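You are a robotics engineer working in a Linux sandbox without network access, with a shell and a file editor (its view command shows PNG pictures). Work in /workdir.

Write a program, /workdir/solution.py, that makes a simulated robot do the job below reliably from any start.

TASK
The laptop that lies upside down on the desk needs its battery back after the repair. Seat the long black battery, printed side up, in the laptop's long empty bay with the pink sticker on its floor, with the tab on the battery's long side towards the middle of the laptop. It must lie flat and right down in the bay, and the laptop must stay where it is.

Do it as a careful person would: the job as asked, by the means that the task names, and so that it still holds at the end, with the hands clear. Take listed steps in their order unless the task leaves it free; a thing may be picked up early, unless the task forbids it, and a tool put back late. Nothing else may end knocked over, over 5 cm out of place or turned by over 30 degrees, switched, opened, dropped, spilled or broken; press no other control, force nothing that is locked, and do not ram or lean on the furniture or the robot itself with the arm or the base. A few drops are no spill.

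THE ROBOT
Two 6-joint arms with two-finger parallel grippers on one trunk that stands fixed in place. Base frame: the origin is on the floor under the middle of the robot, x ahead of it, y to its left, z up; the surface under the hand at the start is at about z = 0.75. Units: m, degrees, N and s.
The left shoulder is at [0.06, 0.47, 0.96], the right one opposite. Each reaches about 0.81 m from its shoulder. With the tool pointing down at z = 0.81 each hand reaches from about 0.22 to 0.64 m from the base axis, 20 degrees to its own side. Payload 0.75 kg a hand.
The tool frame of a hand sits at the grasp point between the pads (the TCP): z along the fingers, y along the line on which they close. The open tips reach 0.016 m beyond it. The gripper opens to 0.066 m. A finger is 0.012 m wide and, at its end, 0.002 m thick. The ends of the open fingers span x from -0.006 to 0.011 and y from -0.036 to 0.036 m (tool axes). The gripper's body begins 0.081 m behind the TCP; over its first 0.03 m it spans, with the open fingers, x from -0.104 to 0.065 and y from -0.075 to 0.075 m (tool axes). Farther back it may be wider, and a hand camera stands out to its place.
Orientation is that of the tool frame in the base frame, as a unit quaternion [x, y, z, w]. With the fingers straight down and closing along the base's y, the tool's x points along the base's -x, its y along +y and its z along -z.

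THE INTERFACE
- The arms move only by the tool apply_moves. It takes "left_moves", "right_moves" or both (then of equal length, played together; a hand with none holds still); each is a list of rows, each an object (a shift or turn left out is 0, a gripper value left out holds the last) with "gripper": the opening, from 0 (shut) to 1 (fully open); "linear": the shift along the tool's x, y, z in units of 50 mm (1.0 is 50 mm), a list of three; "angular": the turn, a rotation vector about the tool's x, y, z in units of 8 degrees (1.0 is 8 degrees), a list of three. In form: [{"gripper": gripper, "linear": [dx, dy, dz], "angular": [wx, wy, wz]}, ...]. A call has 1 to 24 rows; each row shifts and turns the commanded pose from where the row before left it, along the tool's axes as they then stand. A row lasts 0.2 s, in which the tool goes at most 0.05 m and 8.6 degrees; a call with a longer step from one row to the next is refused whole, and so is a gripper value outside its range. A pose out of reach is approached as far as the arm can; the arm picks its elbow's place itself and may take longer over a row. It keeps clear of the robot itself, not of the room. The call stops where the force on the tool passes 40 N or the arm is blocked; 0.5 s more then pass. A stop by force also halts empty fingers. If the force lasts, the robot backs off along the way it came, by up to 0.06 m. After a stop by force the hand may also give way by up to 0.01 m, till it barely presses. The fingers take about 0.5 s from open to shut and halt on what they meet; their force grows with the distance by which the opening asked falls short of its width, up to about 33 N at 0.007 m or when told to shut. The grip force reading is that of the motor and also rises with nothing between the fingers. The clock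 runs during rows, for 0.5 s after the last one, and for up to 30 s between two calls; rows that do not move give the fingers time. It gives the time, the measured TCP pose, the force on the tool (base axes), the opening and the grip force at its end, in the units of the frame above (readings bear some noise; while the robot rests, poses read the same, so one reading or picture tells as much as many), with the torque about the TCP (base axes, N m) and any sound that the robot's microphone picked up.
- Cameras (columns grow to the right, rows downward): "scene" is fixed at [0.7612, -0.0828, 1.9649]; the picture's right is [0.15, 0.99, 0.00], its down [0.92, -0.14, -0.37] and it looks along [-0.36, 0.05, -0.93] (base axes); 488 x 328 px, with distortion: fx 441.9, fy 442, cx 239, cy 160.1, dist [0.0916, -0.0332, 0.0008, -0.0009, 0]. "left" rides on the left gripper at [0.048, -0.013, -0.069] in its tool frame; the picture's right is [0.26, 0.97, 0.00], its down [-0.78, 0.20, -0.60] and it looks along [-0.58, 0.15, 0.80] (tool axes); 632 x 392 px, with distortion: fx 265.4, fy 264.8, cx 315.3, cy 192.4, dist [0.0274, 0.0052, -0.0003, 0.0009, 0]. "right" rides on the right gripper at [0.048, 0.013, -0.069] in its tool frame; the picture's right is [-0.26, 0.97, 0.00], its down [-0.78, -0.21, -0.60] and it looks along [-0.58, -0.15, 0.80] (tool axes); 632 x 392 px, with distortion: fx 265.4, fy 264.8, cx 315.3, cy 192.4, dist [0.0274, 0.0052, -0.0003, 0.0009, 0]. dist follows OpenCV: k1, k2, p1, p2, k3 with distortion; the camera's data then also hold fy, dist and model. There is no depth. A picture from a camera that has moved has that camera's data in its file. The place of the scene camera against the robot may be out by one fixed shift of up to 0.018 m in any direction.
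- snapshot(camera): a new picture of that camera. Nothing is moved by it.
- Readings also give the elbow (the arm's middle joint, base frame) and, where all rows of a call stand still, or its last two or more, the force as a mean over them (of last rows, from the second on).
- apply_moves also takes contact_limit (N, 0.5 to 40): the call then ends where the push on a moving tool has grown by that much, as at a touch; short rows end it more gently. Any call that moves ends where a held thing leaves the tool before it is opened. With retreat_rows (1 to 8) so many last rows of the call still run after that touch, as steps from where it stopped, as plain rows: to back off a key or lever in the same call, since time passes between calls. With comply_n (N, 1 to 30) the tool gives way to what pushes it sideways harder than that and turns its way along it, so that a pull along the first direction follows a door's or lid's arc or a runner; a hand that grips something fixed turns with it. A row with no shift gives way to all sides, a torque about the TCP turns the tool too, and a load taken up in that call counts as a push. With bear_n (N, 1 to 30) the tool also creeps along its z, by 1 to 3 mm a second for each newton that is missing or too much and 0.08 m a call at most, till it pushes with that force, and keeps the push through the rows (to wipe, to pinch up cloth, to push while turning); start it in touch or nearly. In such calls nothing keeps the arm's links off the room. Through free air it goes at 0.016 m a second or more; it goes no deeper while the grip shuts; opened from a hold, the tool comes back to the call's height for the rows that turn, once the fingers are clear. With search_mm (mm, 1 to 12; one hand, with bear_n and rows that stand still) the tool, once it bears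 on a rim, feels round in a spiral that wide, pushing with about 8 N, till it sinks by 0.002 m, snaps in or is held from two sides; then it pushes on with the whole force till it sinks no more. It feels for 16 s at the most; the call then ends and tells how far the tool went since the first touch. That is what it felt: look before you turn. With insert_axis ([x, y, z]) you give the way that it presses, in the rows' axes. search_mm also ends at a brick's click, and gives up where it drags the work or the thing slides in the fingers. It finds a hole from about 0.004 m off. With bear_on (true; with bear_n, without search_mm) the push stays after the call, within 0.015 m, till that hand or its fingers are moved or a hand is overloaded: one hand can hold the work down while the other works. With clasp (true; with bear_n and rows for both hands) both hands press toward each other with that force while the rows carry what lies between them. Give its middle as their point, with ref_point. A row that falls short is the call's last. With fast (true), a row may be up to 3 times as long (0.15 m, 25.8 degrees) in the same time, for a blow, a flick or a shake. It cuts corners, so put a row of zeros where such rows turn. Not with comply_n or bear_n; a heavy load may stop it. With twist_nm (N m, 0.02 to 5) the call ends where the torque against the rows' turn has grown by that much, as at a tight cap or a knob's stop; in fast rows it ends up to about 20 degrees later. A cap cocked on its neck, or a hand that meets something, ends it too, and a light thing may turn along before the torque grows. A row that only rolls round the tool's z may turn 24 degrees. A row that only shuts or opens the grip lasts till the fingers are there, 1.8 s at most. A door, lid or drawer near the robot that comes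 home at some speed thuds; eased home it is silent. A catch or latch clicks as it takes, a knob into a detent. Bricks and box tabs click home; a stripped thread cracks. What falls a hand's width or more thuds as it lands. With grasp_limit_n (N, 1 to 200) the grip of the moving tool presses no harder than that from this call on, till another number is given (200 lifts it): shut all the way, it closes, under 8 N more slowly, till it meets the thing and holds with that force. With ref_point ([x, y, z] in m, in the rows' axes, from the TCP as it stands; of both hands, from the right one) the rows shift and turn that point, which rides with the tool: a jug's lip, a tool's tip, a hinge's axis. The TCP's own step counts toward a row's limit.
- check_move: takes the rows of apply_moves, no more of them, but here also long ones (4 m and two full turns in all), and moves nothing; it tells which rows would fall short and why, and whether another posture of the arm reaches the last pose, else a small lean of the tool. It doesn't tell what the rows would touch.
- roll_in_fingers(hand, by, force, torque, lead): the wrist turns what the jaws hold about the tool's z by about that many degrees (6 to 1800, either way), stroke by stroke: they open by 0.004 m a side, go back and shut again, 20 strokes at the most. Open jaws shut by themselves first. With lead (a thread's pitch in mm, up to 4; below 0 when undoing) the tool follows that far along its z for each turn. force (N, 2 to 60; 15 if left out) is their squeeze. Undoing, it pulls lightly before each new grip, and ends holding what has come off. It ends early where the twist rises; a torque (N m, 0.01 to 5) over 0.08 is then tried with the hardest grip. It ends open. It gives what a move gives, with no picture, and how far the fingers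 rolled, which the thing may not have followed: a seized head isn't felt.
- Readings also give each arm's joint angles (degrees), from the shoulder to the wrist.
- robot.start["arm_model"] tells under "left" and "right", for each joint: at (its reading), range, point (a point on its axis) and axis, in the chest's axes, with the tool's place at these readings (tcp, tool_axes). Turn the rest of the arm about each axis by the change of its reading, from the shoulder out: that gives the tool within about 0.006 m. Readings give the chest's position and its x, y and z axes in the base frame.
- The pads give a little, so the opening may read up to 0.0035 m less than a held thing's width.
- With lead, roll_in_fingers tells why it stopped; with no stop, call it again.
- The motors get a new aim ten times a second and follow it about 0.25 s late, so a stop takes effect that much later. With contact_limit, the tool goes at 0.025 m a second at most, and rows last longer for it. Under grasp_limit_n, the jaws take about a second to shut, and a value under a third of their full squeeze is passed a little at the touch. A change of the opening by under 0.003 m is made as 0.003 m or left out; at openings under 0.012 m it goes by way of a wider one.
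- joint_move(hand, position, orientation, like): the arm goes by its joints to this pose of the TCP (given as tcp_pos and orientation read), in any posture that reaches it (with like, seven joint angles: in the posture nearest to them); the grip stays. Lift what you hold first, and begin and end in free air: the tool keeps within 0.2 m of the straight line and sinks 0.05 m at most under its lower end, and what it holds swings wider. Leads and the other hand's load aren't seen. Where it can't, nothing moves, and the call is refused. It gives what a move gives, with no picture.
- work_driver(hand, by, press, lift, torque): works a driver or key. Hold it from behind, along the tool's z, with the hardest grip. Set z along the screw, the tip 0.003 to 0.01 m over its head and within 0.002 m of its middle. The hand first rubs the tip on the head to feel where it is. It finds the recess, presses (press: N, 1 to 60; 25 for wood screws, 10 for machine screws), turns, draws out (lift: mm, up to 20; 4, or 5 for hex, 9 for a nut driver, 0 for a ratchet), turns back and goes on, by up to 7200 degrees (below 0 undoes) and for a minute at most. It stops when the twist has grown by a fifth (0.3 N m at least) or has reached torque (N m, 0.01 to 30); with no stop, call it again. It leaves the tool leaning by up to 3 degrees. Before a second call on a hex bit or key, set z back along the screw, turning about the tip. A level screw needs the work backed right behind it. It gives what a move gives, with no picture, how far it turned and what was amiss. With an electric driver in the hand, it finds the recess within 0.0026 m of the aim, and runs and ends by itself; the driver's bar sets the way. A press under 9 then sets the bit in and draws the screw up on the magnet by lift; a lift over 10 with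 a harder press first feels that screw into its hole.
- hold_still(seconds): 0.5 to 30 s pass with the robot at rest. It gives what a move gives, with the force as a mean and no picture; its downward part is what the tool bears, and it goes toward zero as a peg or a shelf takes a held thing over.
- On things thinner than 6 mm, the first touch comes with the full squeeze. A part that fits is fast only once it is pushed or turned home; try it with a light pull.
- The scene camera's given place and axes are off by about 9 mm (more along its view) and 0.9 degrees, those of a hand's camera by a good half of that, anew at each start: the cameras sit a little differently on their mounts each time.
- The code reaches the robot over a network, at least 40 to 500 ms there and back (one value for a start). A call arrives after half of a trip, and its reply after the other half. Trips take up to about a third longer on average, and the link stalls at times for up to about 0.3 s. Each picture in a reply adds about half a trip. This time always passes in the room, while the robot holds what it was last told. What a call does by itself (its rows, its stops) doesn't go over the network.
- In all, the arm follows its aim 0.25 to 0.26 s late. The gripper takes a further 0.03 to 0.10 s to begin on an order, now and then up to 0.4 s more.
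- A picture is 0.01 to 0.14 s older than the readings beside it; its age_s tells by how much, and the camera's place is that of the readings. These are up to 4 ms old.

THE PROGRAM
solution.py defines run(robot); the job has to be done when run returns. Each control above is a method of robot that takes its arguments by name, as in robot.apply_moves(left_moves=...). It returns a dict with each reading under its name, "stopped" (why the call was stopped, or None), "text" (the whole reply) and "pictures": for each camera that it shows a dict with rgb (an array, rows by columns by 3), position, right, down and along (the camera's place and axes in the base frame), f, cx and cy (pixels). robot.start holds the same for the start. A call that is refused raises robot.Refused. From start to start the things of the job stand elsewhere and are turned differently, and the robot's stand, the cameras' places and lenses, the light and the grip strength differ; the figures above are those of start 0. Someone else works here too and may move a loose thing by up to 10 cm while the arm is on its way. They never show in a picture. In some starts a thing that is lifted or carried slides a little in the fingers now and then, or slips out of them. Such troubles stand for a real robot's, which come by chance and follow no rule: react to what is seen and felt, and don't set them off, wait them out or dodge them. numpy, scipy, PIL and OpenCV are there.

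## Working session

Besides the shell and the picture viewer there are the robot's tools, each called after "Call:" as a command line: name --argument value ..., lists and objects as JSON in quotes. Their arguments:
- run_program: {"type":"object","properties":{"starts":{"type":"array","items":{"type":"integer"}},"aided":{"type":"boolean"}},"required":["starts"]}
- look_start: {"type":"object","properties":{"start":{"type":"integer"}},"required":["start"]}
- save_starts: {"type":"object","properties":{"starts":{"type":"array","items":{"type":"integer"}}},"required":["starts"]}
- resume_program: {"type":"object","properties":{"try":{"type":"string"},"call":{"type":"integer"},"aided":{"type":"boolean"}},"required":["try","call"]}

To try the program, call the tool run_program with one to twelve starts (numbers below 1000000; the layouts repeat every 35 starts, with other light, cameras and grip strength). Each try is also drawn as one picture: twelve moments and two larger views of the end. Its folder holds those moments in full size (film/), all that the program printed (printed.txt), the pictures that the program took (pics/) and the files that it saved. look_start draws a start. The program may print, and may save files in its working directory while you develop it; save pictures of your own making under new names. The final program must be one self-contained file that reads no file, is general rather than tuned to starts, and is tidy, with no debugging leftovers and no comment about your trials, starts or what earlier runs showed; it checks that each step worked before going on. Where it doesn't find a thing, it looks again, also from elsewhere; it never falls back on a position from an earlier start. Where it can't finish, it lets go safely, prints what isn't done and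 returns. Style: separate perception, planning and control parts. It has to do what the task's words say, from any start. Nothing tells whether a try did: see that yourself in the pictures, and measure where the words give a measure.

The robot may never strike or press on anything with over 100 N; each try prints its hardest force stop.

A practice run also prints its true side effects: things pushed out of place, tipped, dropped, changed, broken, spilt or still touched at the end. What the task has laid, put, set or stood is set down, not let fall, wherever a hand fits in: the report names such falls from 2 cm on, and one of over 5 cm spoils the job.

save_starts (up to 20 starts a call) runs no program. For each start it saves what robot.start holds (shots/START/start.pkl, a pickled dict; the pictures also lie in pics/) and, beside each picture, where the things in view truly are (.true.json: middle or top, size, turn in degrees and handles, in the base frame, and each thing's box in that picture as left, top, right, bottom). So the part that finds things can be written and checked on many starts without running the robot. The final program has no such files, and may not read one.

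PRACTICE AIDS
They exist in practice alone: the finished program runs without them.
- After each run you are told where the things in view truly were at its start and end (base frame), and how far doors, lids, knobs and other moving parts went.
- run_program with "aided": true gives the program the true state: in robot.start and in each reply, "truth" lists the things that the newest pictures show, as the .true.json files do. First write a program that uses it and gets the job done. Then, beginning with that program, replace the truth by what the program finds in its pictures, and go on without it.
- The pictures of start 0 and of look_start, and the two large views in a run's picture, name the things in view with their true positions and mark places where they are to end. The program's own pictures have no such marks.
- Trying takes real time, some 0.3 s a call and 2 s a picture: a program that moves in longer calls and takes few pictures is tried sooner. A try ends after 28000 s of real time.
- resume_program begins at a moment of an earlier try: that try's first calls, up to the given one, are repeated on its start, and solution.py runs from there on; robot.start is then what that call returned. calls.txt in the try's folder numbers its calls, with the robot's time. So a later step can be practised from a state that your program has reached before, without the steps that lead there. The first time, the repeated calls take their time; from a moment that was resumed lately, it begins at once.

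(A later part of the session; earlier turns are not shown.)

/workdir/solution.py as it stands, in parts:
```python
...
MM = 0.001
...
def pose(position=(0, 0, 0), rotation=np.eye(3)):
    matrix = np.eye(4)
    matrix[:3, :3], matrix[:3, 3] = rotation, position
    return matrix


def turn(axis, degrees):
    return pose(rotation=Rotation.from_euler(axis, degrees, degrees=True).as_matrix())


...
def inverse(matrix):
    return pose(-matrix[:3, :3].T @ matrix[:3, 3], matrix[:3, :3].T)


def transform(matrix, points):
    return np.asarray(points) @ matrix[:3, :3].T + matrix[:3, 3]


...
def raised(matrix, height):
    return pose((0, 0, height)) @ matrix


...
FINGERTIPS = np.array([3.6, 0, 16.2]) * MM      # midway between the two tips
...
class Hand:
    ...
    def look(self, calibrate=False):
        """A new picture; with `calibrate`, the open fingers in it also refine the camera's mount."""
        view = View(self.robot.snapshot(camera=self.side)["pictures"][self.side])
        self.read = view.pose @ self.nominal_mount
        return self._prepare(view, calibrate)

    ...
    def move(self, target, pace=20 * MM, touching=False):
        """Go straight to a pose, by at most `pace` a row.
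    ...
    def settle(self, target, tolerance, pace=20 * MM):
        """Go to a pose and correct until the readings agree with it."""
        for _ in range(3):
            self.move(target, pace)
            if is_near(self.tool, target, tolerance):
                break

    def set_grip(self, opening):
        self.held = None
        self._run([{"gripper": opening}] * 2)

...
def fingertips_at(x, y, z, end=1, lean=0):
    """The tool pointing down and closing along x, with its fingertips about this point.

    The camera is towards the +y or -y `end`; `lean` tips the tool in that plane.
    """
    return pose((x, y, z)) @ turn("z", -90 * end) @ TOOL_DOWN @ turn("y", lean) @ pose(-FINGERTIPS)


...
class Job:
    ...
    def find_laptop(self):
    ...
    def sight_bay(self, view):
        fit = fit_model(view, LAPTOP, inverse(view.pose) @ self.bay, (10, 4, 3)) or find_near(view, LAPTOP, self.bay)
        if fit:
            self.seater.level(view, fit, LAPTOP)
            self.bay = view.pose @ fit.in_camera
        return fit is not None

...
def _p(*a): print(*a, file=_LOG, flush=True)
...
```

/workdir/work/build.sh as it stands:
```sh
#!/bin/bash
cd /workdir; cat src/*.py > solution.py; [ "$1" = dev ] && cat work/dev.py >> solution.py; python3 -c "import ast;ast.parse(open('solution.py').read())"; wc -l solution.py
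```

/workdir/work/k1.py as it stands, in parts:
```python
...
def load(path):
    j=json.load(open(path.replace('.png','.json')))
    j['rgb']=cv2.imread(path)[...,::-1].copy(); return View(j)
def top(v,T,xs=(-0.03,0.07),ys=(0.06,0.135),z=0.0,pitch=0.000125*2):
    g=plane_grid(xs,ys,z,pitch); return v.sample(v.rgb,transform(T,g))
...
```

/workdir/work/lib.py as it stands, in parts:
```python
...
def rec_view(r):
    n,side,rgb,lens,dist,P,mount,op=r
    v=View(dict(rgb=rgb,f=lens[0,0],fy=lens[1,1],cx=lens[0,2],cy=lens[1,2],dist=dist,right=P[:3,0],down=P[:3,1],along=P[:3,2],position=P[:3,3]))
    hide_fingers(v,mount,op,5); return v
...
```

```bash
cd /workdir; cat work/lib.py work/k1.py; ls work; cat shots/0/pics/*scene*.true.json | head -80
```

```text
import glob
_ns={}
exec(compile(''.join(open(f).read() for f in sorted(glob.glob('/workdir/src/*.py'))),'/workdir/work/all.py','exec'),globals())
open('/workdir/work/all.py','w').write(''.join(open(f).read() for f in sorted(glob.glob('/workdir/src/*.py'))))
import pickle,json,time
np.set_printoptions(precision=2,suppress=True,linewidth=200)
def tool_of(r,c): return pose(r[c+'_tcp_pos'],Rotation.from_quat(r[c+'_orientation']).as_matrix())
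def tw(T):
    d=difference(T,np.eye(4));return np.r_[d[:3]*1e3,np.degrees(d[3:])]
def rec_view(r):
    n,side,rgb,lens,dist,P,mount,op=r
    v=View(dict(rgb=rgb,f=lens[0,0],fy=lens[1,1],cx=lens[0,2],cy=lens[1,2],dist=dist,right=P[:3,0],down=P[:3,1],along=P[:3,2],position=P[:3,3]))
    hide_fingers(v,mount,op,5); return v
def overlay(v,model,T,reach=3):
    pts,pix,w,tried=match_patches(v,model,T,reach)
    im=cv2.resize((255*(v.rgb/255.)**0.6).astype(np.uint8),None,fx=2,fy=2,interpolation=cv2.INTER_CUBIC)
    im[cv2.resize(v.clear,None,fx=2,fy=2,interpolation=cv2.INTER_NEAREST)==0]//=2
    pr=v.project(transform(T,pts))
    for a,b,ww in zip(pr,pix,w):
        e=np.linalg.norm(ww@(a-b))
        cv2.circle(im,tuple(int(2*x) for x in a),3,(0,255,0) if e<0.5 else (255,0,0),-1)
        cv2.line(im,tuple(int(2*x) for x in a),tuple(int(2*x) for x in a+8*(b-a)),(255,255,0),1)
    return im
from lib import *
import sys
def load(path):
    j=json.load(open(path.replace('.png','.json')))
    j['rgb']=cv2.imread(path)[...,::-1].copy(); return View(j)
def top(v,T,xs=(-0.03,0.07),ys=(0.06,0.135),z=0.0,pitch=0.000125*2):
    g=plane_grid(xs,ys,z,pitch); return v.sample(v.rgb,transform(T,g))
if __name__=='__main__':
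    ims=[]
    for path,bay in (('runs/015_start11/pics/095_left.png',flat_pose(.48,.177,.781,0)),('runs/011_start11/pics/004_left.png',flat_pose(.48,.177,.781,0)),('runs/011_start0/pics/004_left.png',flat_pose(.43,.127,.781,0))):
        v=load(path); f=find_near(v,LAPTOP,bay); print(f.marks,f.share,tw(inverse(f.in_camera))[:3])
        im=top(v,f.in_camera); im=(255*(im/255.)**0.7).astype(np.uint8)
        for x in range(-30,70,10): cv2.putText(im,str(x),(0,int((x+30)*4)+4),0,0.35,(255,255,0)); im[int((x+30)*4),20:30]=255
        for y in range(60,135,10): cv2.putText(im,str(y),(int((y-60)*4)-5,395),0,0.35,(255,255,0)); im[375:385,int((y-60)*4)]=255
        ims.append(im)
    cv2.imwrite('work/tmp.png',cv2.resize(np.hstack(ims)[...,::-1],None,fx=1.5,fy=1.5))
a.png
all.py
b.png
b1.py
b2.py
b3.py
b4.py
bat1.pkl
bat2.pkl
bat3.pkl
build.sh
c1.py
c2.py
c3.py
c4.py
common.py
dev.py
exp1.py
exp2.py
exp3.py
exp4.py
exp5.py
exp6.py
exp7.py
exp8.py
exp9.py
f1.py
f2.py
f3.py
k1.py
k2.py
kin.py
label.py
label.txt
lap1.pkl
lap2.pkl
lap3.pkl
lib.py
mask.png
mont.py
o1.py
o2.py
o3.py
ov.py
p1.py
sc0.png
sc1.png
sc2.png
sfm.py
t1.py
t2.py
t3.py
tmp.png
{"time_s": 0.0, "things": [{"name": "laptop battery", "centre": [0.452, -0.169, 0.759], "size": [0.209, 0.056, 0.018], "yaw": -61.0, "tilt": 0, "foot_top_z": [0.75, 0.768], "box": [156, 186, 227, 245]}, {"name": "battery bay", "top": [0.43, 0.128, 0.766], "size": [0.212, 0.047], "yaw": -90.0}, {"name": "case screw", "centre": [0.406, 0.011, 0.777], "size": [0.005, 0.005, 0.006], "yaw": -90.0, "tilt": 0, "foot_top_z": [0.773, 0.78]}, {"name": "memory clip on the battery side", "centre": [0.48, 0.17, 0.777], "moves": "slides", "axis": [-1.0, 0.0, 0.0], "now": 0.0, "shut_open": [0.0, 0.004]}, {"name": "battery lock slider", "centre": [0.461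, 0.225, 0.777], "moves": "slides", "axis": [1.0, 0.0, 0.0], "now": 0.0, "shut_open": [0.0, 0.006]}, {"name": "blue memory module", "centre": [0.515, 0.16, 0.775], "size": [0.03, 0.068, 0.003], "yaw": -90.0, "tilt": 0, "foot_top_z": [0.773, 0.776], "box": [308, 207, 324, 233]}, {"name": "laptop", "centre": [0.52, 0.168, 0.771], "size": [0.34, 0.245, 0.024], "yaw": -90.0, "tilt": 0, "foot_top_z": [0.759, 0.784], "box": [250, 170, 393, 278]}, {"name": "cross head screwdriver", "centre": [0.524, -0.35, 0.758], "size": [0.02, 0.018, 0.147], "yaw": -90.0, "tilt": 90, "foot_top_z": [0.749, 0.768], "box": [124, 226, 133, 282]}, {"name": "laptop lid", "centre": [0.52, 0.167, 0.754], "handles": [[0.643, 0.168, 0.755]], "moves": "turns", "axis": [0.0, 1.0, 0.0], "pivot": [0.398, 0.168, 0.76], "now": -0.0, "shut_open": [0.0, 130.0], "box": [250, 193, 387, 278]}, {"name": "white antenna wire", "centre": [0.574, 0.162, 0.782], "corners": [[0.678, 0.167, 0.78], [0.678, 0.167, 0.78], [0.474, 0.128, 0.782], [0.474, 0.128, 0.782]], "top_z": 0.783, "box": [301, 206, 333, 281]}, {"name": "black antenna wire", "centre": [0.578, 0.165, 0.782], "corners": [[0.667, 0.179, 0.78], [0.671, 0.196, 0.778], [0.478, 0.127, 0.782], [0.478, 0.127, 0.782]], "top_z": 0.783, "box": [301, 208, 343, 278]}, {"name": "brown notebook cover", "centre": [0.636, -0.435, 0.765], "handles": [[0.646, -0.484, 0.765]], "moves": "turns", "axis": [-0.98, -0.21, 0.0], "pivot": [0.626, -0.386, 0.764], "now": -0.0, "shut_open": [0.0, 180.0], "box": [68, 267, 124, 332]}, {"name": "brown notebook", "centre": [0.636, -0.435, 0.761], "size": [0.1, 0.15, 0.007], "yaw": -78.0, "tilt": 0, "foot_top_z": [0.757, 0.764], "box": [108, 268, 124, 331]}, {"name": "usb charger", "centre": [0.704, -0.238, 0.764], "size": [0.042, 0.028, 0.081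], "yaw": 124.0, "tilt": 90, "foot_top_z": [0.75, 0.778], "box": [162, 303, 193, 330]}, {"name": "white usb plug", "centre": [0.742, -0.213, 0.764], "size": [0.013, 0.007, 0.031], "yaw": 124.0, "tilt": 90, "foot_top_z": [0.76, 0.767]}]}
```

```bash
cd /workdir
cat > work/exp10.py <<'E'
def _truth(r):
    o=r.snapshot(camera='left'); t={t['name']:t for t in o.get('truth',[])}
    s=t.get('battery lock slider',{}).get('now'); _p('TRUTH',s,t['laptop']['centre'],t['laptop']['yaw']); return s
_K=[]
def look_lock(job,r):
    hand=job.seater
    hand.move(raised(hand.tool,0.02),pace=6*MM)
    hand.set_grip(1)
    hand.move(job.bay@fingertips_at(0.035,0.09,0.035))
    v=hand.look(); job.sight_bay(v); s=_truth(r); _K.append((_REC[-1],inverse(v.pose)@job.bay,s)); _pk.dump(_K,open('knob.pkl','wb')); return s
def experiment(r):
    job=Job(r); job.find_laptop(); hand=job.seater
    hand.move(job.bay@fingertips_at(0.035,0.09,0.035))
    s=look_lock(job,r)
    for k in range(6):
        d=1 if s<0.003 else -1
        depth=(4,7,10)[k//2]
        x0=40+1e3*s-1.5
        W=16*MM
        at=lambda x,z: job.bay@pose((x*MM,0.100,z*MM))@turn('y',6*d)@fingertips_at(-d*(W/2+MM),0,0)
        _p('MODE',depth,d)
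        hand.set_grip(W/0.066)
        hand.settle(at(x0,7),2*MM,pace=5*MM); hand.heard=''
        tip=lambda: transform(inverse(job.bay)@hand.tool,FINGERTIPS+(0,0,0))*1e3+(d*(hand.opening/2+MM)*1e3,0,0)
        try:
            hand.move(at(x0,-depth),pace=2.5*MM,touching=True); _p('   tips',tip(),np.round(hand.reading['left_ft_force']))
            for w in (24,32,38):
                hand.set_grip(w/66); _p('   tips',tip(),np.round(hand.reading['left_ft_force']))
                if 'click' in hand.heard: break
        except Setback: pass
        s=look_lock(job,r)
E
work/build.sh dev && cat work/exp10.py >> solution.py
```

```text
1462 solution.py
```

Call:
run_program --starts '[102,103,104]' --aided true

```text
start 102: the program ran to its end; ended at 94 s after 73 calls; force stops 0; side effects: battery latch was changed; picture: runs/026_start102/film.png
truly, at the start (base frame, m): laptop battery middle [0.42, -0.183, 0.759], turned -162.0 degrees; battery bay top [0.48, 0.128, 0.766], turned -90.0 degrees; battery lock slider middle [0.511, 0.225, 0.777], slid to 0.0 (shut 0.0, open 0.006); memory clip on the battery side middle [0.53, 0.17, 0.777], slid to 0.0 (shut 0.0, open 0.004); blue memory module middle [0.565, 0.16, 0.775], turned -90.0 degrees; laptop middle [0.57, 0.168, 0.771], turned -90.0 degrees; laptop lid middle [0.57, 0.167, 0.754], turned to -0.0 degrees (shut 0.0, open 130.0); white antenna wire middle [0.624, 0.162, 0.782]; black antenna wire middle [0.628, 0.165, 0.782]; cross head screwdriver middle [0.574, -0.35, 0.758], turned -90.0 degrees
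truly, at the end (base frame, m): laptop battery middle [0.42, -0.183, 0.759], turned -162.0 degrees; battery bay top [0.48, 0.127, 0.766], turned -90.0 degrees; battery lock slider middle [0.517, 0.225, 0.777], slid to 0.006 (shut 0.0, open 0.006); memory clip on the battery side middle [0.53, 0.17, 0.777], slid to 0.0 (shut 0.0, open 0.004); laptop middle [0.57, 0.167, 0.771], turned -90.0 degrees; blue memory module middle [0.565, 0.159, 0.775], turned -90.0 degrees; laptop lid middle [0.57, 0.167, 0.754], turned to -0.0 degrees (shut 0.0, open 130.0); white antenna wire middle [0.624, 0.162, 0.782]; black antenna wire middle [0.628, 0.165, 0.782]; crumpled tissue middle [0.817, 0.065, 0.76]; cross head screwdriver middle [0.574, -0.35, 0.758], turned -90.0 degrees; hard disk middle [0.917, 0.139, 0.757], turned -99.0 degrees; brown notebook cover middle [0.686, -0.435, 0.765], turned to -0.0 degrees (shut 0.0, open 180.0); brown notebook middle [0.686, -0.435, 0.761], turned -78.0 degrees
truly, parts that move: battery lock slider slides from 0 (shut) to 6 (open) mm: 0 at the start, 0 to 6 on the way, 6 at the end; memory clip on the battery side slides from 0 (shut) to 4 (open) mm: 0 at the start, 0 to 0 on the way, 0 at the end; laptop lid turns from 0 (shut) to 130 (open) degrees: -0 at the start, -0 to -0 on the way, -0 at the end; brown notebook cover turns from 0 (shut) to 180 (open) degrees: -0 at the start, -0 to -0 on the way, -0 at the end; memory clip on the disk side slides from 0 (shut) to 4 (open) mm: 0 at the start, 0 to 0 on the way, 0 at the end

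start 103: the program ran to its end; ended at 125 s after 73 calls; force stops 0; side effects: none; picture: runs/026_start103/film.png
truly, at the start (base frame, m): laptop battery middle [0.524, -0.165, 0.759], turned 47.0 degrees; battery bay top [0.48, 0.077, 0.766], turned -90.0 degrees; battery lock slider middle [0.511, 0.175, 0.777], slid to 0.0 (shut 0.0, open 0.006); memory clip on the battery side middle [0.53, 0.12, 0.777], slid to 0.0 (shut 0.0, open 0.004); blue memory module middle [0.565, 0.109, 0.775], turned -90.0 degrees; laptop middle [0.57, 0.117, 0.771], turned -90.0 degrees; laptop lid middle [0.57, 0.117, 0.754], turned to -0.0 degrees (shut 0.0, open 130.0); white antenna wire middle [0.624, 0.112, 0.782]; black antenna wire middle [0.628, 0.115, 0.782]; cross head screwdriver middle [0.573, -0.4, 0.758], turned -90.0 degrees
truly, at the end (base frame, m): laptop battery middle [0.524, -0.165, 0.759], turned 47.0 degrees; battery bay top [0.48, 0.077, 0.766], turned -90.0 degrees; battery lock slider middle [0.511, 0.175, 0.777], slid to 0.0 (shut 0.0, open 0.006); memory clip on the battery side middle [0.53, 0.12, 0.777], slid to 0.0 (shut 0.0, open 0.004); laptop middle [0.57, 0.117, 0.771], turned -90.0 degrees; blue memory module middle [0.565, 0.109, 0.775], turned -90.0 degrees; white antenna wire middle [0.624, 0.112, 0.782]; black antenna wire middle [0.628, 0.115, 0.782]; crumpled tissue middle [0.817, 0.014, 0.76]; cross head screwdriver middle [0.573, -0.4, 0.758], turned -90.0 degrees; hard disk middle [0.917, 0.088, 0.757], turned -99.0 degrees; brown notebook cover middle [0.686, -0.486, 0.765], turned to -0.0 degrees (shut 0.0, open 180.0); brown notebook middle [0.686, -0.485, 0.761], turned -78.0 degrees
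truly, parts that move: battery lock slider slides from 0 (shut) to 6 (open) mm: 0 at the start, 0 to 6 on the way, 0 at the end; memory clip on the battery side slides from 0 (shut) to 4 (open) mm: 0 at the start, 0 to 0 on the way, 0 at the end; laptop lid turns from 0 (shut) to 130 (open) degrees: -0 at the start, -0 to -0 on the way, -0 at the end; brown notebook cover turns from 0 (shut) to 180 (open) degrees: -0 at the start, -0 to -0 on the way, -0 at the end; memory clip on the disk side slides from 0 (shut) to 4 (open) mm: 0 at the start, 0 to 0 on the way, 0 at the end

start 104: the program ran to its end; ended at 113 s after 72 calls; force stops 0; side effects: battery latch was changed; picture: runs/026_start104/film.png
truly, at the start (base frame, m): laptop battery middle [0.271, -0.05, 0.759], turned 108.0 degrees; battery bay top [0.38, 0.128, 0.766], turned -90.0 degrees; case screw middle [0.357, 0.323, 0.777], turned -90.0 degrees; battery lock slider middle [0.411, 0.225, 0.777], slid to 0.0 (shut 0.0, open 0.006); memory clip on the battery side middle [0.43, 0.17, 0.777], slid to 0.0 (shut 0.0, open 0.004); laptop middle [0.47, 0.168, 0.771], turned -90.0 degrees; blue memory module middle [0.465, 0.16, 0.775], turned -90.0 degrees; memory clip on the disk side middle [0.5, 0.17, 0.777], slid to 0.0 (shut 0.0, open 0.004); white antenna wire middle [0.524, 0.162, 0.782]; black antenna wire middle [0.528, 0.165, 0.782]; laptop lid middle [0.47, 0.167, 0.754], turned to -0.0 degrees (shut 0.0, open 130.0); cross head screwdriver middle [0.474, -0.35, 0.758], turned -90.0 degrees
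truly, at the end (base frame, m): laptop battery middle [0.271, -0.05, 0.759], turned 108.0 degrees; battery bay top [0.38, 0.127, 0.766], turned -90.0 degrees; battery lock slider middle [0.417, 0.225, 0.777], slid to 0.006 (shut 0.0, open 0.006); memory clip on the battery side middle [0.43, 0.17, 0.777], slid to 0.0 (shut 0.0, open 0.004); laptop middle [0.47, 0.167, 0.771], turned -90.0 degrees; blue memory module middle [0.465, 0.159, 0.775], turned -90.0 degrees; laptop lid middle [0.47, 0.167, 0.754], turned to -0.0 degrees (shut 0.0, open 130.0); white antenna wire middle [0.524, 0.162, 0.782]; black antenna wire middle [0.528, 0.165, 0.782]; cross head screwdriver middle [0.474, -0.35, 0.758], turned -90.0 degrees; crumpled tissue middle [0.717, 0.065, 0.76]; brown notebook cover middle [0.586, -0.435, 0.765], turned to -0.0 degrees (shut 0.0, open 180.0); brown notebook middle [0.586, -0.435, 0.761], turned -78.0 degrees; green notebook cover middle [0.639, -0.485, 0.757], turned to -0.0 degrees (shut 0.0, open 180.0); green notebook middle [0.639, -0.485, 0.753], turned -94.0 degrees; wireless card middle [0.814, 0.361, 0.751], turned -165.0 degrees
truly, parts that move: battery lock slider slides from 0 (shut) to 6 (open) mm: 0 at the start, 0 to 6 on the way, 6 at the end; memory clip on the battery side slides from 0 (shut) to 4 (open) mm: 0 at the start, 0 to 0 on the way, 0 at the end; memory clip on the disk side slides from 0 (shut) to 4 (open) mm: 0 at the start, 0 to 0 on the way, 0 at the end; laptop lid turns from 0 (shut) to 130 (open) degrees: -0 at the start, -0 to -0 on the way, -0 at the end; brown notebook cover turns from 0 (shut) to 180 (open) degrees: -0 at the start, -0 to -0 on the way, -0 at the end; green notebook cover turns from 0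 (shut) to 180 (open) degrees: -0 at the start, -0 to -0 on the way, -0 at the end
```

```bash
cd /workdir; for s in 102 103 104; do echo == $s; grep "MODE\|tips\|TRUTH\|heard\|SETB" runs/026_start$s/dev.txt | grep -v "^ #" | cut -c1-200; done
```

```text
== 102
TRUTH 0.0 [0.57, 0.168, 0.771] -90.0
MODE 4 1
   tips [ 40.  100.    1.9] [-6.  4. 10.]
   NOTE heard: click
   tips [ 44.5 100.    2. ] [ 4. -1. 13.]
TRUTH 0.006 [0.57, 0.168, 0.771] -90.0
MODE 4 -1
   tips [44.4 99.9  1.2] [ 6. -5. 12.]
   tips [ 41.8 100.2   1.6] [-9.  6.  9.]
   NOTE heard: click
   tips [38.3 99.9  2.3] [-0. -0. 11.]
TRUTH 0.0 [0.57, 0.168, 0.771] -90.0
MODE 7 1
   tips [ 41.  100.4   1.4] [-18.   9.  10.]
   NOTE heard: click
   tips [ 44.6 100.2   1.5] [-5.  3. 13.]
TRUTH 0.006 [0.57, 0.167, 0.771] -90.0
MODE 7 -1
   tips [ 44.4 100.4   1. ] [-1.  0. 15.]
   NOTE heard: click
   tips [ 43.8 100.4   1.7] [-4.  2. 12.]
TRUTH 0.006 [0.57, 0.167, 0.771] -90.0
MODE 10 -1
   tips [ 45.  101.4   0.4] [ 3. -1. 21.]
   NOTE heard: click
   tips [ 44.7 101.7   1. ] [-6.  5. 16.]
TRUTH 0.006 [0.57, 0.167, 0.771] -90.0
MODE 10 -1
   tips [ 45.  100.3   0.4] [ 6. -3. 20.]
   NOTE heard: click
   tips [ 44.6 100.5   0.9] [-3.  3. 15.]
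TRUTH 0.006 [0.57, 0.167, 0.771] -90.0
== 103
TRUTH 0.0 [0.57, 0.117, 0.771] -90.0
MODE 4 1
   tips [ 40.9 100.9   1.1] [ 4. -2. 10.]
   NOTE heard: click
   tips [ 45.5 100.7   1.5] [-17.  11.   6.]
TRUTH 0.006 [0.57, 0.117, 0.771] -90.0
MODE 4 -1
   tips [44.1 99.6  2.4] [-4.  2. 11.]
   NOTE heard: click
   tips [43.9 99.7  3. ] [ 3. -1. 10.]
TRUTH 0.006 [0.57, 0.117, 0.771] -90.0
MODE 7 -1
   tips [ 44.8 100.2   2.1] [ 5. -5. 13.]
   NOTE heard: click
   tips [ 44.7 100.2   3. ] [ 3. -2. 11.]
TRUTH 0.0059 [0.57, 0.117, 0.771] -90.0
MODE 7 -1
   tips [45.2 99.6  2.5] [-12.   7.  13.]
   NOTE heard: click
   tips [45.2 99.5  3.1] [-8.  6. 10.]
TRUTH 0.006 [0.57, 0.117, 0.771] -90.0
MODE 10 -1
   tips [45.8 98.   2.4] [ 4. -5. 20.]
   NOTE heard: click
   tips [45.4 98.2  3.2] [-3.  1. 13.]
TRUTH 0.006 [0.57, 0.117, 0.771] -90.0
MODE 10 -1
   tips [46.3 99.3  2.4] [-8.  4. 13.]
   tips [44.1 99.4  3.1] [-13.   9.  10.]
   NOTE heard: click
   tips [41.1 99.2  3.4] [ 1. -0. 14.]
TRUTH 0.0 [0.57, 0.117, 0.771] -90.0
== 104
TRUTH 0.0 [0.47, 0.168, 0.771] -90.0
MODE 4 1
   tips [ 40.7 101.3   3. ] [-8.  8. 14.]
   NOTE heard: click
   tips [ 45.1 101.5   3.9] [-4.  2.  0.]
TRUTH 0.006 [0.47, 0.168, 0.771] -90.0
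MODE 4 -1
   tips [45.2 98.5  2.5] [ 4. -4. 18.]
   tips [41.2 98.4  3.2] [-4.  2.  0.]
   NOTE heard: click
   tips [37.6 98.4  3.6] [ 1. -1.  1.]
TRUTH 0.0 [0.47, 0.168, 0.771] -90.0
MODE 7 1
   tips [44.2 99.   3.1] [-3.  4. 16.]
   NOTE heard: click
   tips [47.6 99.   3.6] [-4.  2.  1.]
TRUTH 0.006 [0.47, 0.168, 0.771] -90.0
MODE 7 -1
   tips [ 45.  101.    2.5] [-2.  2. 21.]
   NOTE heard: click
   tips [ 44.7 100.9   3.2] [-1.  3. 19.]
TRUTH 0.006 [0.47, 0.167, 0.771] -90.0
MODE 10 -1
   tips [44.7 99.9  2.6] [-1.  1. 27.]
   tips [44.6 99.9  3.2] [ 1.  2. 25.]
   tips [42.  99.9  3.6] [-2.  4. 21.]
   NOTE heard: click
   tips [39.6 99.9  4. ] [-7.  7. 19.]
TRUTH 0.0 [0.47, 0.167, 0.771] -90.0
MODE 10 1
   NOTE heard: click
   tips [45.1 99.5  2.5] [-4.  5. 18.]
   tips [48.3 98.8  3.2] [ 6. -4.  4.]
TRUTH 0.006 [0.47, 0.167, 0.771] -90.0
```

```bash
cd /workdir; sed -e 's/depth=(4,7,10)\[k\/\/2\]/depth=(3,5,7,5)[k\/\/2]/; s/range(6)/range(8)/; s/for w in (24,32,38):/for w in ((24,32,40,46) if k<4 else (30,46)):/; /if .click. in hand.heard: break/d' work/exp10.py > work/exp11.py; work/build.sh dev && cat work/exp11.py >> solution.py
```

```text
1462 solution.py
```

Call:
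run_program --starts '[102,103,104]' --aided true

```text
start 102: the program ran to its end; ended at 130 s after 103 calls; force stops 0; side effects: none; picture: runs/027_start102/film.png
truly, at the start (base frame, m): laptop battery middle [0.42, -0.183, 0.759], turned -162.0 degrees; battery bay top [0.48, 0.128, 0.766], turned -90.0 degrees; battery lock slider middle [0.511, 0.225, 0.777], slid to 0.0 (shut 0.0, open 0.006); memory clip on the battery side middle [0.53, 0.17, 0.777], slid to 0.0 (shut 0.0, open 0.004); blue memory module middle [0.565, 0.16, 0.775], turned -90.0 degrees; laptop middle [0.57, 0.168, 0.771], turned -90.0 degrees; laptop lid middle [0.57, 0.167, 0.754], turned to -0.0 degrees (shut 0.0, open 130.0); white antenna wire middle [0.624, 0.162, 0.782]; black antenna wire middle [0.628, 0.165, 0.782]; cross head screwdriver middle [0.574, -0.35, 0.758], turned -90.0 degrees
truly, at the end (base frame, m): laptop battery middle [0.42, -0.183, 0.759], turned -162.0 degrees; battery bay top [0.481, 0.127, 0.766], turned -90.0 degrees; battery lock slider middle [0.512, 0.225, 0.777], slid to 0.0 (shut 0.0, open 0.006); memory clip on the battery side middle [0.531, 0.17, 0.777], slid to 0.0 (shut 0.0, open 0.004); laptop middle [0.571, 0.167, 0.771], turned -90.0 degrees; blue memory module middle [0.566, 0.159, 0.775], turned -90.0 degrees; laptop lid middle [0.571, 0.167, 0.754], turned to -0.0 degrees (shut 0.0, open 130.0); white antenna wire middle [0.625, 0.163, 0.782]; black antenna wire middle [0.629, 0.165, 0.782]; crumpled tissue middle [0.817, 0.065, 0.76]; cross head screwdriver middle [0.574, -0.35, 0.758], turned -90.0 degrees; green memory module middle [0.907, 0.099, 0.752], turned -45.0 degrees; hard disk middle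 [0.917, 0.139, 0.757], turned -99.0 degrees; brown notebook cover middle [0.686, -0.435, 0.765], turned to -0.0 degrees (shut 0.0, open 180.0); brown notebook middle [0.686, -0.435, 0.761], turned -78.0 degrees
truly, parts that move: battery lock slider slides from 0 (shut) to 6 (open) mm: 0 at the start, 0 to 6 on the way, 0 at the end; memory clip on the battery side slides from 0 (shut) to 4 (open) mm: 0 at the start, 0 to 0 on the way, 0 at the end; laptop lid turns from 0 (shut) to 130 (open) degrees: -0 at the start, -0 to -0 on the way, -0 at the end; brown notebook cover turns from 0 (shut) to 180 (open) degrees: -0 at the start, -0 to -0 on the way, -0 at the end; memory clip on the disk side slides from 0 (shut) to 4 (open) mm: 0 at the start, 0 to 0 on the way, 0 at the end

start 103: the program ran to its end; ended at 172 s after 103 calls; force stops 0; side effects: none; picture: runs/027_start103/film.png
truly, at the start (base frame, m): laptop battery middle [0.524, -0.165, 0.759], turned 47.0 degrees; battery bay top [0.48, 0.077, 0.766], turned -90.0 degrees; battery lock slider middle [0.511, 0.175, 0.777], slid to 0.0 (shut 0.0, open 0.006); memory clip on the battery side middle [0.53, 0.12, 0.777], slid to 0.0 (shut 0.0, open 0.004); blue memory module middle [0.565, 0.109, 0.775], turned -90.0 degrees; laptop middle [0.57, 0.117, 0.771], turned -90.0 degrees; laptop lid middle [0.57, 0.117, 0.754], turned to -0.0 degrees (shut 0.0, open 130.0); white antenna wire middle [0.624, 0.112, 0.782]; black antenna wire middle [0.628, 0.115, 0.782]; cross head screwdriver middle [0.573, -0.4, 0.758], turned -90.0 degrees
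truly, at the end (base frame, m): laptop battery middle [0.524, -0.165, 0.759], turned 47.0 degrees; battery bay top [0.48, 0.077, 0.766], turned -90.0 degrees; battery lock slider middle [0.511, 0.175, 0.777], slid to 0.0 (shut 0.0, open 0.006); memory clip on the battery side middle [0.531, 0.12, 0.777], slid to 0.0 (shut 0.0, open 0.004); laptop middle [0.57, 0.117, 0.771], turned -90.0 degrees; blue memory module middle [0.565, 0.109, 0.775], turned -90.0 degrees; white antenna wire middle [0.625, 0.111, 0.782]; black antenna wire middle [0.629, 0.114, 0.782]; crumpled tissue middle [0.817, 0.014, 0.76]; cross head screwdriver middle [0.573, -0.4, 0.758], turned -90.0 degrees; hard disk middle [0.917, 0.088, 0.757], turned -99.0 degrees; brown notebook cover middle [0.686, -0.486, 0.765], turned to -0.0 degrees (shut 0.0, open 180.0); brown notebook middle [0.686, -0.485, 0.761], turned -78.0 degrees
truly, parts that move: battery lock slider slides from 0 (shut) to 6 (open) mm: 0 at the start, 0 to 6 on the way, 0 at the end; memory clip on the battery side slides from 0 (shut) to 4 (open) mm: 0 at the start, 0 to 0 on the way, 0 at the end; laptop lid turns from 0 (shut) to 130 (open) degrees: -0 at the start, -0 to -0 on the way, -0 at the end; brown notebook cover turns from 0 (shut) to 180 (open) degrees: -0 at the start, -0 to -0 on the way, -0 at the end; memory clip on the disk side slides from 0 (shut) to 4 (open) mm: 0 at the start, 0 to 0 on the way, 0 at the end

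start 104: the program ran to its end; ended at 164 s after 102 calls; force stops 0; side effects: none; picture: runs/027_start104/film.png
truly, at the start (base frame, m): laptop battery middle [0.271, -0.05, 0.759], turned 108.0 degrees; battery bay top [0.38, 0.128, 0.766], turned -90.0 degrees; case screw middle [0.357, 0.323, 0.777], turned -90.0 degrees; battery lock slider middle [0.411, 0.225, 0.777], slid to 0.0 (shut 0.0, open 0.006); memory clip on the battery side middle [0.43, 0.17, 0.777], slid to 0.0 (shut 0.0, open 0.004); laptop middle [0.47, 0.168, 0.771], turned -90.0 degrees; blue memory module middle [0.465, 0.16, 0.775], turned -90.0 degrees; memory clip on the disk side middle [0.5, 0.17, 0.777], slid to 0.0 (shut 0.0, open 0.004); white antenna wire middle [0.524, 0.162, 0.782]; black antenna wire middle [0.528, 0.165, 0.782]; laptop lid middle [0.47, 0.167, 0.754], turned to -0.0 degrees (shut 0.0, open 130.0); cross head screwdriver middle [0.474, -0.35, 0.758], turned -90.0 degrees
truly, at the end (base frame, m): laptop battery middle [0.271, -0.05, 0.759], turned 108.0 degrees; battery bay top [0.38, 0.127, 0.766], turned -90.0 degrees; battery lock slider middle [0.411, 0.225, 0.777], slid to -0.0 (shut 0.0, open 0.006); memory clip on the battery side middle [0.43, 0.17, 0.777], slid to 0.0 (shut 0.0, open 0.004); laptop middle [0.47, 0.167, 0.771], turned -90.0 degrees; blue memory module middle [0.465, 0.159, 0.775], turned -90.0 degrees; laptop lid middle [0.47, 0.167, 0.754], turned to -0.0 degrees (shut 0.0, open 130.0); white antenna wire middle [0.524, 0.162, 0.782]; black antenna wire middle [0.529, 0.165, 0.782]; cross head screwdriver middle [0.474, -0.35, 0.758], turned -90.0 degrees; crumpled tissue middle [0.717, 0.065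, 0.76]; brown notebook cover middle [0.586, -0.435, 0.765], turned to -0.0 degrees (shut 0.0, open 180.0); brown notebook middle [0.586, -0.435, 0.761], turned -78.0 degrees; green notebook cover middle [0.639, -0.485, 0.757], turned to -0.0 degrees (shut 0.0, open 180.0); green notebook middle [0.639, -0.485, 0.753], turned -94.0 degrees; wireless card middle [0.814, 0.361, 0.751], turned -165.0 degrees
truly, parts that move: battery lock slider slides from 0 (shut) to 6 (open) mm: 0 at the start, 0 to 6 on the way, -0 at the end; memory clip on the battery side slides from 0 (shut) to 4 (open) mm: 0 at the start, 0 to 0 on the way, 0 at the end; memory clip on the disk side slides from 0 (shut) to 4 (open) mm: 0 at the start, 0 to 0 on the way, 0 at the end; laptop lid turns from 0 (shut) to 130 (open) degrees: -0 at the start, -0 to -0 on the way, -0 at the end; brown notebook cover turns from 0 (shut) to 180 (open) degrees: -0 at the start, -0 to -0 on the way, -0 at the end; green notebook cover turns from 0 (shut) to 180 (open) degrees: -0 at the start, -0 to -0 on the way, -0 at the end
```

```bash
cd /workdir; for s in 102 103 104; do echo == $s; grep "MODE\|tips\|TRUTH\|heard\|SETB" runs/027_start$s/dev.txt | grep -v "^ #" | cut -c1-200; done
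```

```text
== 102
TRUTH 0.0 [0.57, 0.168, 0.771] -90.0
MODE 3 1
   tips [ 38.6 100.1   2.1] [-18.  10.   8.]
   NOTE heard: click
   tips [ 44.  100.3   2.4] [-16.  10.   7.]
   tips [47.3 99.7  2.9] [-17.   7.   6.]
   tips [50.7 99.2  3.1] [-5.  2. 11.]
   tips [55.  98.5  2.4] [-11.   5.   7.]
TRUTH 0.006 [0.57, 0.167, 0.771] -90.0
MODE 3 -1
   tips [ 45.  101.    1.3] [-8.  5.  9.]
   tips [ 41.6 101.2   1.7] [-7.  5. 11.]
   NOTE heard: click
   tips [ 38.9 101.3   2.4] [-11.   8.   9.]
   tips [ 36.7 101.2   2.6] [3. 0. 9.]
   tips [ 35.  101.5   3.2] [ 3. -0.  9.]
TRUTH 0.0 [0.57, 0.167, 0.771] -90.0
MODE 5 1
   tips [40.1 99.1  1.8] [-8.  4. 10.]
   NOTE heard: click
   tips [43.9 99.   2. ] [-16.   8.  10.]
   tips [47.1 98.5  2.6] [-11.   5.  11.]
   tips [50.5 98.1  3. ] [-8.  2. 13.]
   tips [52.8 97.6  3.1] [-8.  3. 14.]
TRUTH 0.006 [0.57, 0.167, 0.771] -90.0
MODE 5 -1
   tips [45.3 99.6  1. ] [ 5. -3. 15.]
   tips [42.3 99.6  1.7] [-9.  4. 11.]
   NOTE heard: click
   tips [39.2 99.8  2.2] [-0.  0. 13.]
   tips [37.7 99.8  2.8] [ 7. -2. 11.]
   tips [ 36.3 100.    3.4] [3. 0. 9.]
TRUTH 0.0 [0.57, 0.167, 0.771] -90.0
MODE 7 1
   tips [40.1 99.1  1.6] [-13.   6.  11.]
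   NOTE heard: click
   tips [46.4 98.8  2.2] [-13.   6.  12.]
   tips [53.2 97.6  3. ] [ 1. -2. 16.]
TRUTH 0.006 [0.571, 0.167, 0.771] -90.0
MODE 7 -1
   tips [44.9 99.   1.2] [ 8. -6. 17.]
   tips [42.9 99.   2.2] [ 9. -4. 14.]
   NOTE heard: click
   tips [37.4 99.1  3.2] [16. -8. 13.]
TRUTH 0.0 [0.571, 0.167, 0.771] -90.0
MODE 5 1
   tips [ 38.4 100.    1.9] [-20.  11.   9.]
   NOTE heard: click
   tips [45.3 99.9  2.5] [-4.  1.  1.]
   tips [51.8 99.1  3.6] [-2. -0.  1.]
TRUTH 0.006 [0.571, 0.167, 0.771] -90.0
MODE 5 -1
   tips [ 45.4 100.2   1.1] [ 6. -4. 14.]
   NOTE heard: click
   tips [ 39.7 100.3   2.4] [-3.  2. 11.]
   tips [ 34.9 100.5   3.5] [-4.  3. 10.]
TRUTH 0.0 [0.571, 0.167, 0.771] -90.0
== 103
TRUTH 0.0 [0.57, 0.117, 0.771] -90.0
MODE 3 1
   tips [ 40.9 100.6   1.2] [0. 1. 7.]
   NOTE heard: click
   tips [ 46.6 101.    1.2] [10. -7.  8.]
   tips [ 49.  100.4   1.6] [12. -8. 12.]
   tips [52.4 99.9  1.9] [ 6. -5. 11.]
   tips [54.8 99.9  1.5] [-0. -0.  7.]
TRUTH 0.006 [0.57, 0.117, 0.771] -90.0
MODE 3 -1
   tips [44.8 98.5  2.2] [ 7. -6. 10.]
   NOTE heard: click
   tips [44.1 98.8  3.1] [ 9. -7.  9.]
   tips [40.4 98.8  3.5] [ 7. -6. 10.]
   NOTE heard: click
   tips [37.4 98.9  3.8] [14. -8.  9.]
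   tips [34.6 99.6  4.8] [-2.  2.  6.]
TRUTH 0.0 [0.57, 0.117, 0.771] -90.0
MODE 5 1
   tips [37.8 99.6  0.9] [-19.  12.   8.]
   NOTE heard: click
   tips [43.9 99.7  1.2] [ 0.  1. 10.]
   tips [47.5 99.1  1.7] [-16.   9.   9.]
   tips [50.3 98.8  2. ] [-4.  1. 11.]
   tips [53.  98.3  2.3] [-13.   8.   9.]
TRUTH 0.006 [0.57, 0.117, 0.771] -90.0
MODE 5 -1
   tips [ 44.3 100.6   2.3] [ 4. -2. 11.]
   NOTE heard: click
   tips [ 44.5 100.    2.9] [ 9. -6. 10.]
   tips [ 40.5 100.    3.4] [-2.  2.  8.]
   NOTE heard: click
   tips [ 37.4 100.5   3.9] [ 4. -2.  9.]
   tips [ 34.3 101.2   4.3] [-12.   9.   7.]
TRUTH 0.0 [0.57, 0.117, 0.771] -90.0
MODE 7 1
   tips [38.8 98.1  1.1] [ 7. -6. 10.]
   NOTE heard: click
   tips [45.6 98.   1.5] [13. -9. 12.]
   tips [52.4 97.   2.4] [-1. -0. 11.]
TRUTH 0.006 [0.57, 0.117, 0.771] -90.0
MODE 7 -1
   tips [47.1 99.6  2.7] [-18.  13.  11.]
   NOTE heard: click
   tips [41.8 99.9  3.6] [-6.  6. 12.]
   tips [37.2 99.9  4.9] [-3.  5. 10.]
TRUTH 0.0 [0.57, 0.117, 0.771] -90.0
MODE 5 1
   tips [40.4 98.2  1.2] [-0.  0. 10.]
   NOTE heard: click
   tips [46.9 98.1  1.7] [-1.  0. 12.]
   tips [53.6 96.9  2.2] [ 9. -6. 15.]
TRUTH 0.006 [0.571, 0.117, 0.771] -90.0
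MODE 5 -1
   tips [43.  99.9  2.2] [-13.   7.  12.]
   NOTE heard: click
   tips [38.5 99.9  3. ] [-8.  5. 10.]
   tips [ 34.5 100.1   4.4] [ 4. -2. 10.]
TRUTH 0.0 [0.57, 0.117, 0.771] -90.0
== 104
TRUTH 0.0 [0.47, 0.168, 0.771] -90.0
MODE 3 1
   tips [ 38.1 100.5   2.5] [-11.   8.  10.]
   NOTE heard: click
   tips [ 44.  100.8   3. ] [-6.  6. 12.]
   tips [ 47.1 100.5   3.5] [ 4. -3.  5.]
   tips [ 49.4 100.3   4.2] [-1. -1.  3.]
   tips [ 52.1 100.2   4.6] [-2.  0.  2.]
TRUTH 0.006 [0.47, 0.167, 0.771] -90.0
MODE 3 -1
   tips [ 46.  100.5   2.1] [ 2. -0. 16.]
   tips [ 42.3 100.5   2.8] [-4.  2. -1.]
   NOTE heard: click
   tips [ 38.5 100.5   3.2] [-4.  2. -0.]
   tips [ 35.3 100.4   3.7] [-3.  2. -0.]
   tips [ 32.3 100.1   3.7] [-1.  1.  0.]
TRUTH 0.0 [0.47, 0.167, 0.771] -90.0
MODE 5 1
   tips [42.7 99.6  2.3] [-4.  3. 14.]
   NOTE heard: click
   tips [46.3 99.4  2.8] [-2.  1.  2.]
   tips [49.3 99.2  3.1] [ 2. -2.  4.]
   tips [54.  98.3  3.7] [-0. -0.  0.]
   tips [57.1 98.8  3.7] [-0.  1. -0.]
TRUTH 0.006 [0.47, 0.167, 0.771] -90.0
MODE 5 -1
   tips [45.1 98.7  2.2] [-1.  1. 17.]
   tips [41.3 98.4  3. ] [-4.  1. -0.]
   NOTE heard: click
   tips [37.6 98.4  3.5] [-4.  2. -0.]
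   tips [33.8 98.5  3.6] [-3.  2. -0.]
   tips [30.6 98.2  3.6] [-4.  2. -1.]
TRUTH 0.0 [0.47, 0.167, 0.771] -90.0
MODE 7 1
   tips [43.6 98.8  2.8] [-6.  5. 15.]
   NOTE heard: click
   tips [49.1 98.6  3.6] [-6.  4.  3.]
   tips [56.7 98.5  4.1] [-4.  1.  1.]
TRUTH 0.006 [0.47, 0.167, 0.771] -90.0
MODE 7 -1
   tips [ 45.3 100.7   2.1] [-7.  5. 18.]
   NOTE heard: click
   tips [ 38.9 100.6   3.2] [-4.  2. -0.]
   tips [ 31.6 100.4   4. ] [ 2. -1.  1.]
TRUTH 0.0 [0.47, 0.167, 0.771] -90.0
MODE 5 1
   tips [ 41.  100.3   2.7] [-10.   8.  13.]
   NOTE heard: click
   tips [ 46.7 100.1   3.7] [-4.  1.  2.]
   tips [52.5 99.8  4.4] [-1. -0.  2.]
TRUTH 0.006 [0.47, 0.167, 0.771] -90.0
MODE 5 -1
   tips [45.1 99.1  1.8] [ 2. -3. 17.]
   NOTE heard: click
   tips [38.8 98.9  3.2] [-3.  1. -1.]
   tips [31.8 99.   3.6] [ 5. -3.  2.]
TRUTH -0.0 [0.47, 0.167, 0.771] -90.0
```

```bash
cd /workdir
cat > work/k3.py <<'E'
from lib import *
from k1 import top
ims=[]
for f in sorted(glob.glob('/workdir/runs/02[47]*/knob.pkl')):
    K=pickle.load(open(f,'rb')); row=[]
    for rec,T,s in K[:4]:
        v=rec_view(rec); im=top(v,T,xs=(0.015,0.07),ys=(0.085,0.118),z=0.001,pitch=0.0002); im=(255*(im/255.)**0.7).astype(np.uint8).transpose(1,0,2).copy()
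        cv2.putText(im,str(s),(0,12),0,0.4,(255,255,0))
        for x in (33,39,47,53): im[-8:,int((x-15)*5)]=255
        row.append(im)
    ims.append(np.hstack(row))
cv2.imwrite('/workdir/work/tmp.png',np.vstack(ims)[...,::-1])
E
cd work; python3 k3.py
```

```text
Traceback (most recent call last):
  File "/workdir/work/k3.py", line 12, in <module>
    cv2.imwrite('/workdir/work/tmp.png',np.vstack(ims)[...,::-1])
                                        ~~~~~~~~~^^^^^
ValueError: all the input array dimensions except for the concatenation axis must match exactly, but along dimension 1, the array at index 0 has size 1100 and the array at index 3 has size 275
```

View /workdir/work/tmp.png

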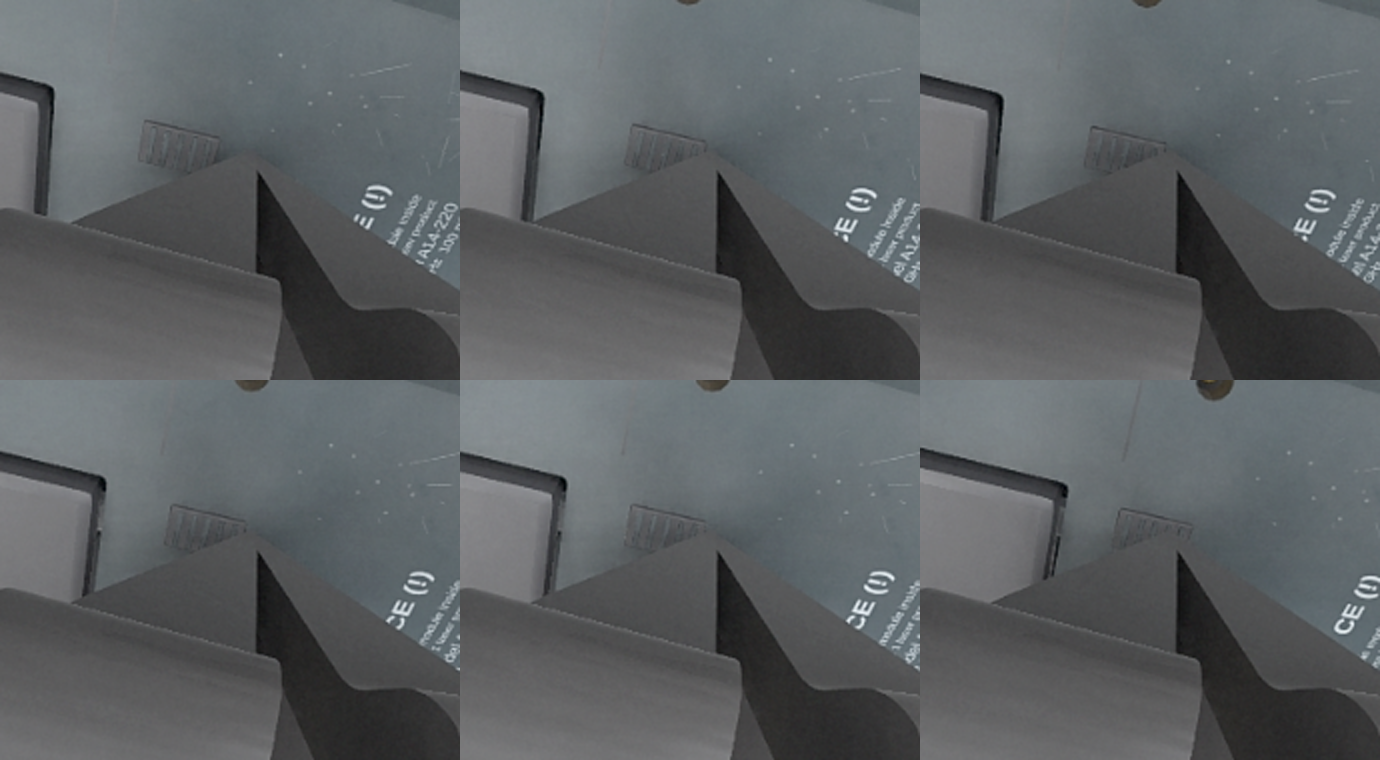

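```bash
cd /workdir/work; sed -i 's/    ims.append(np.hstack(row))/    ims.append(np.hstack((row*4)[:4]))/' k3.py; python3 k3.py
```

```text
(no output)
```

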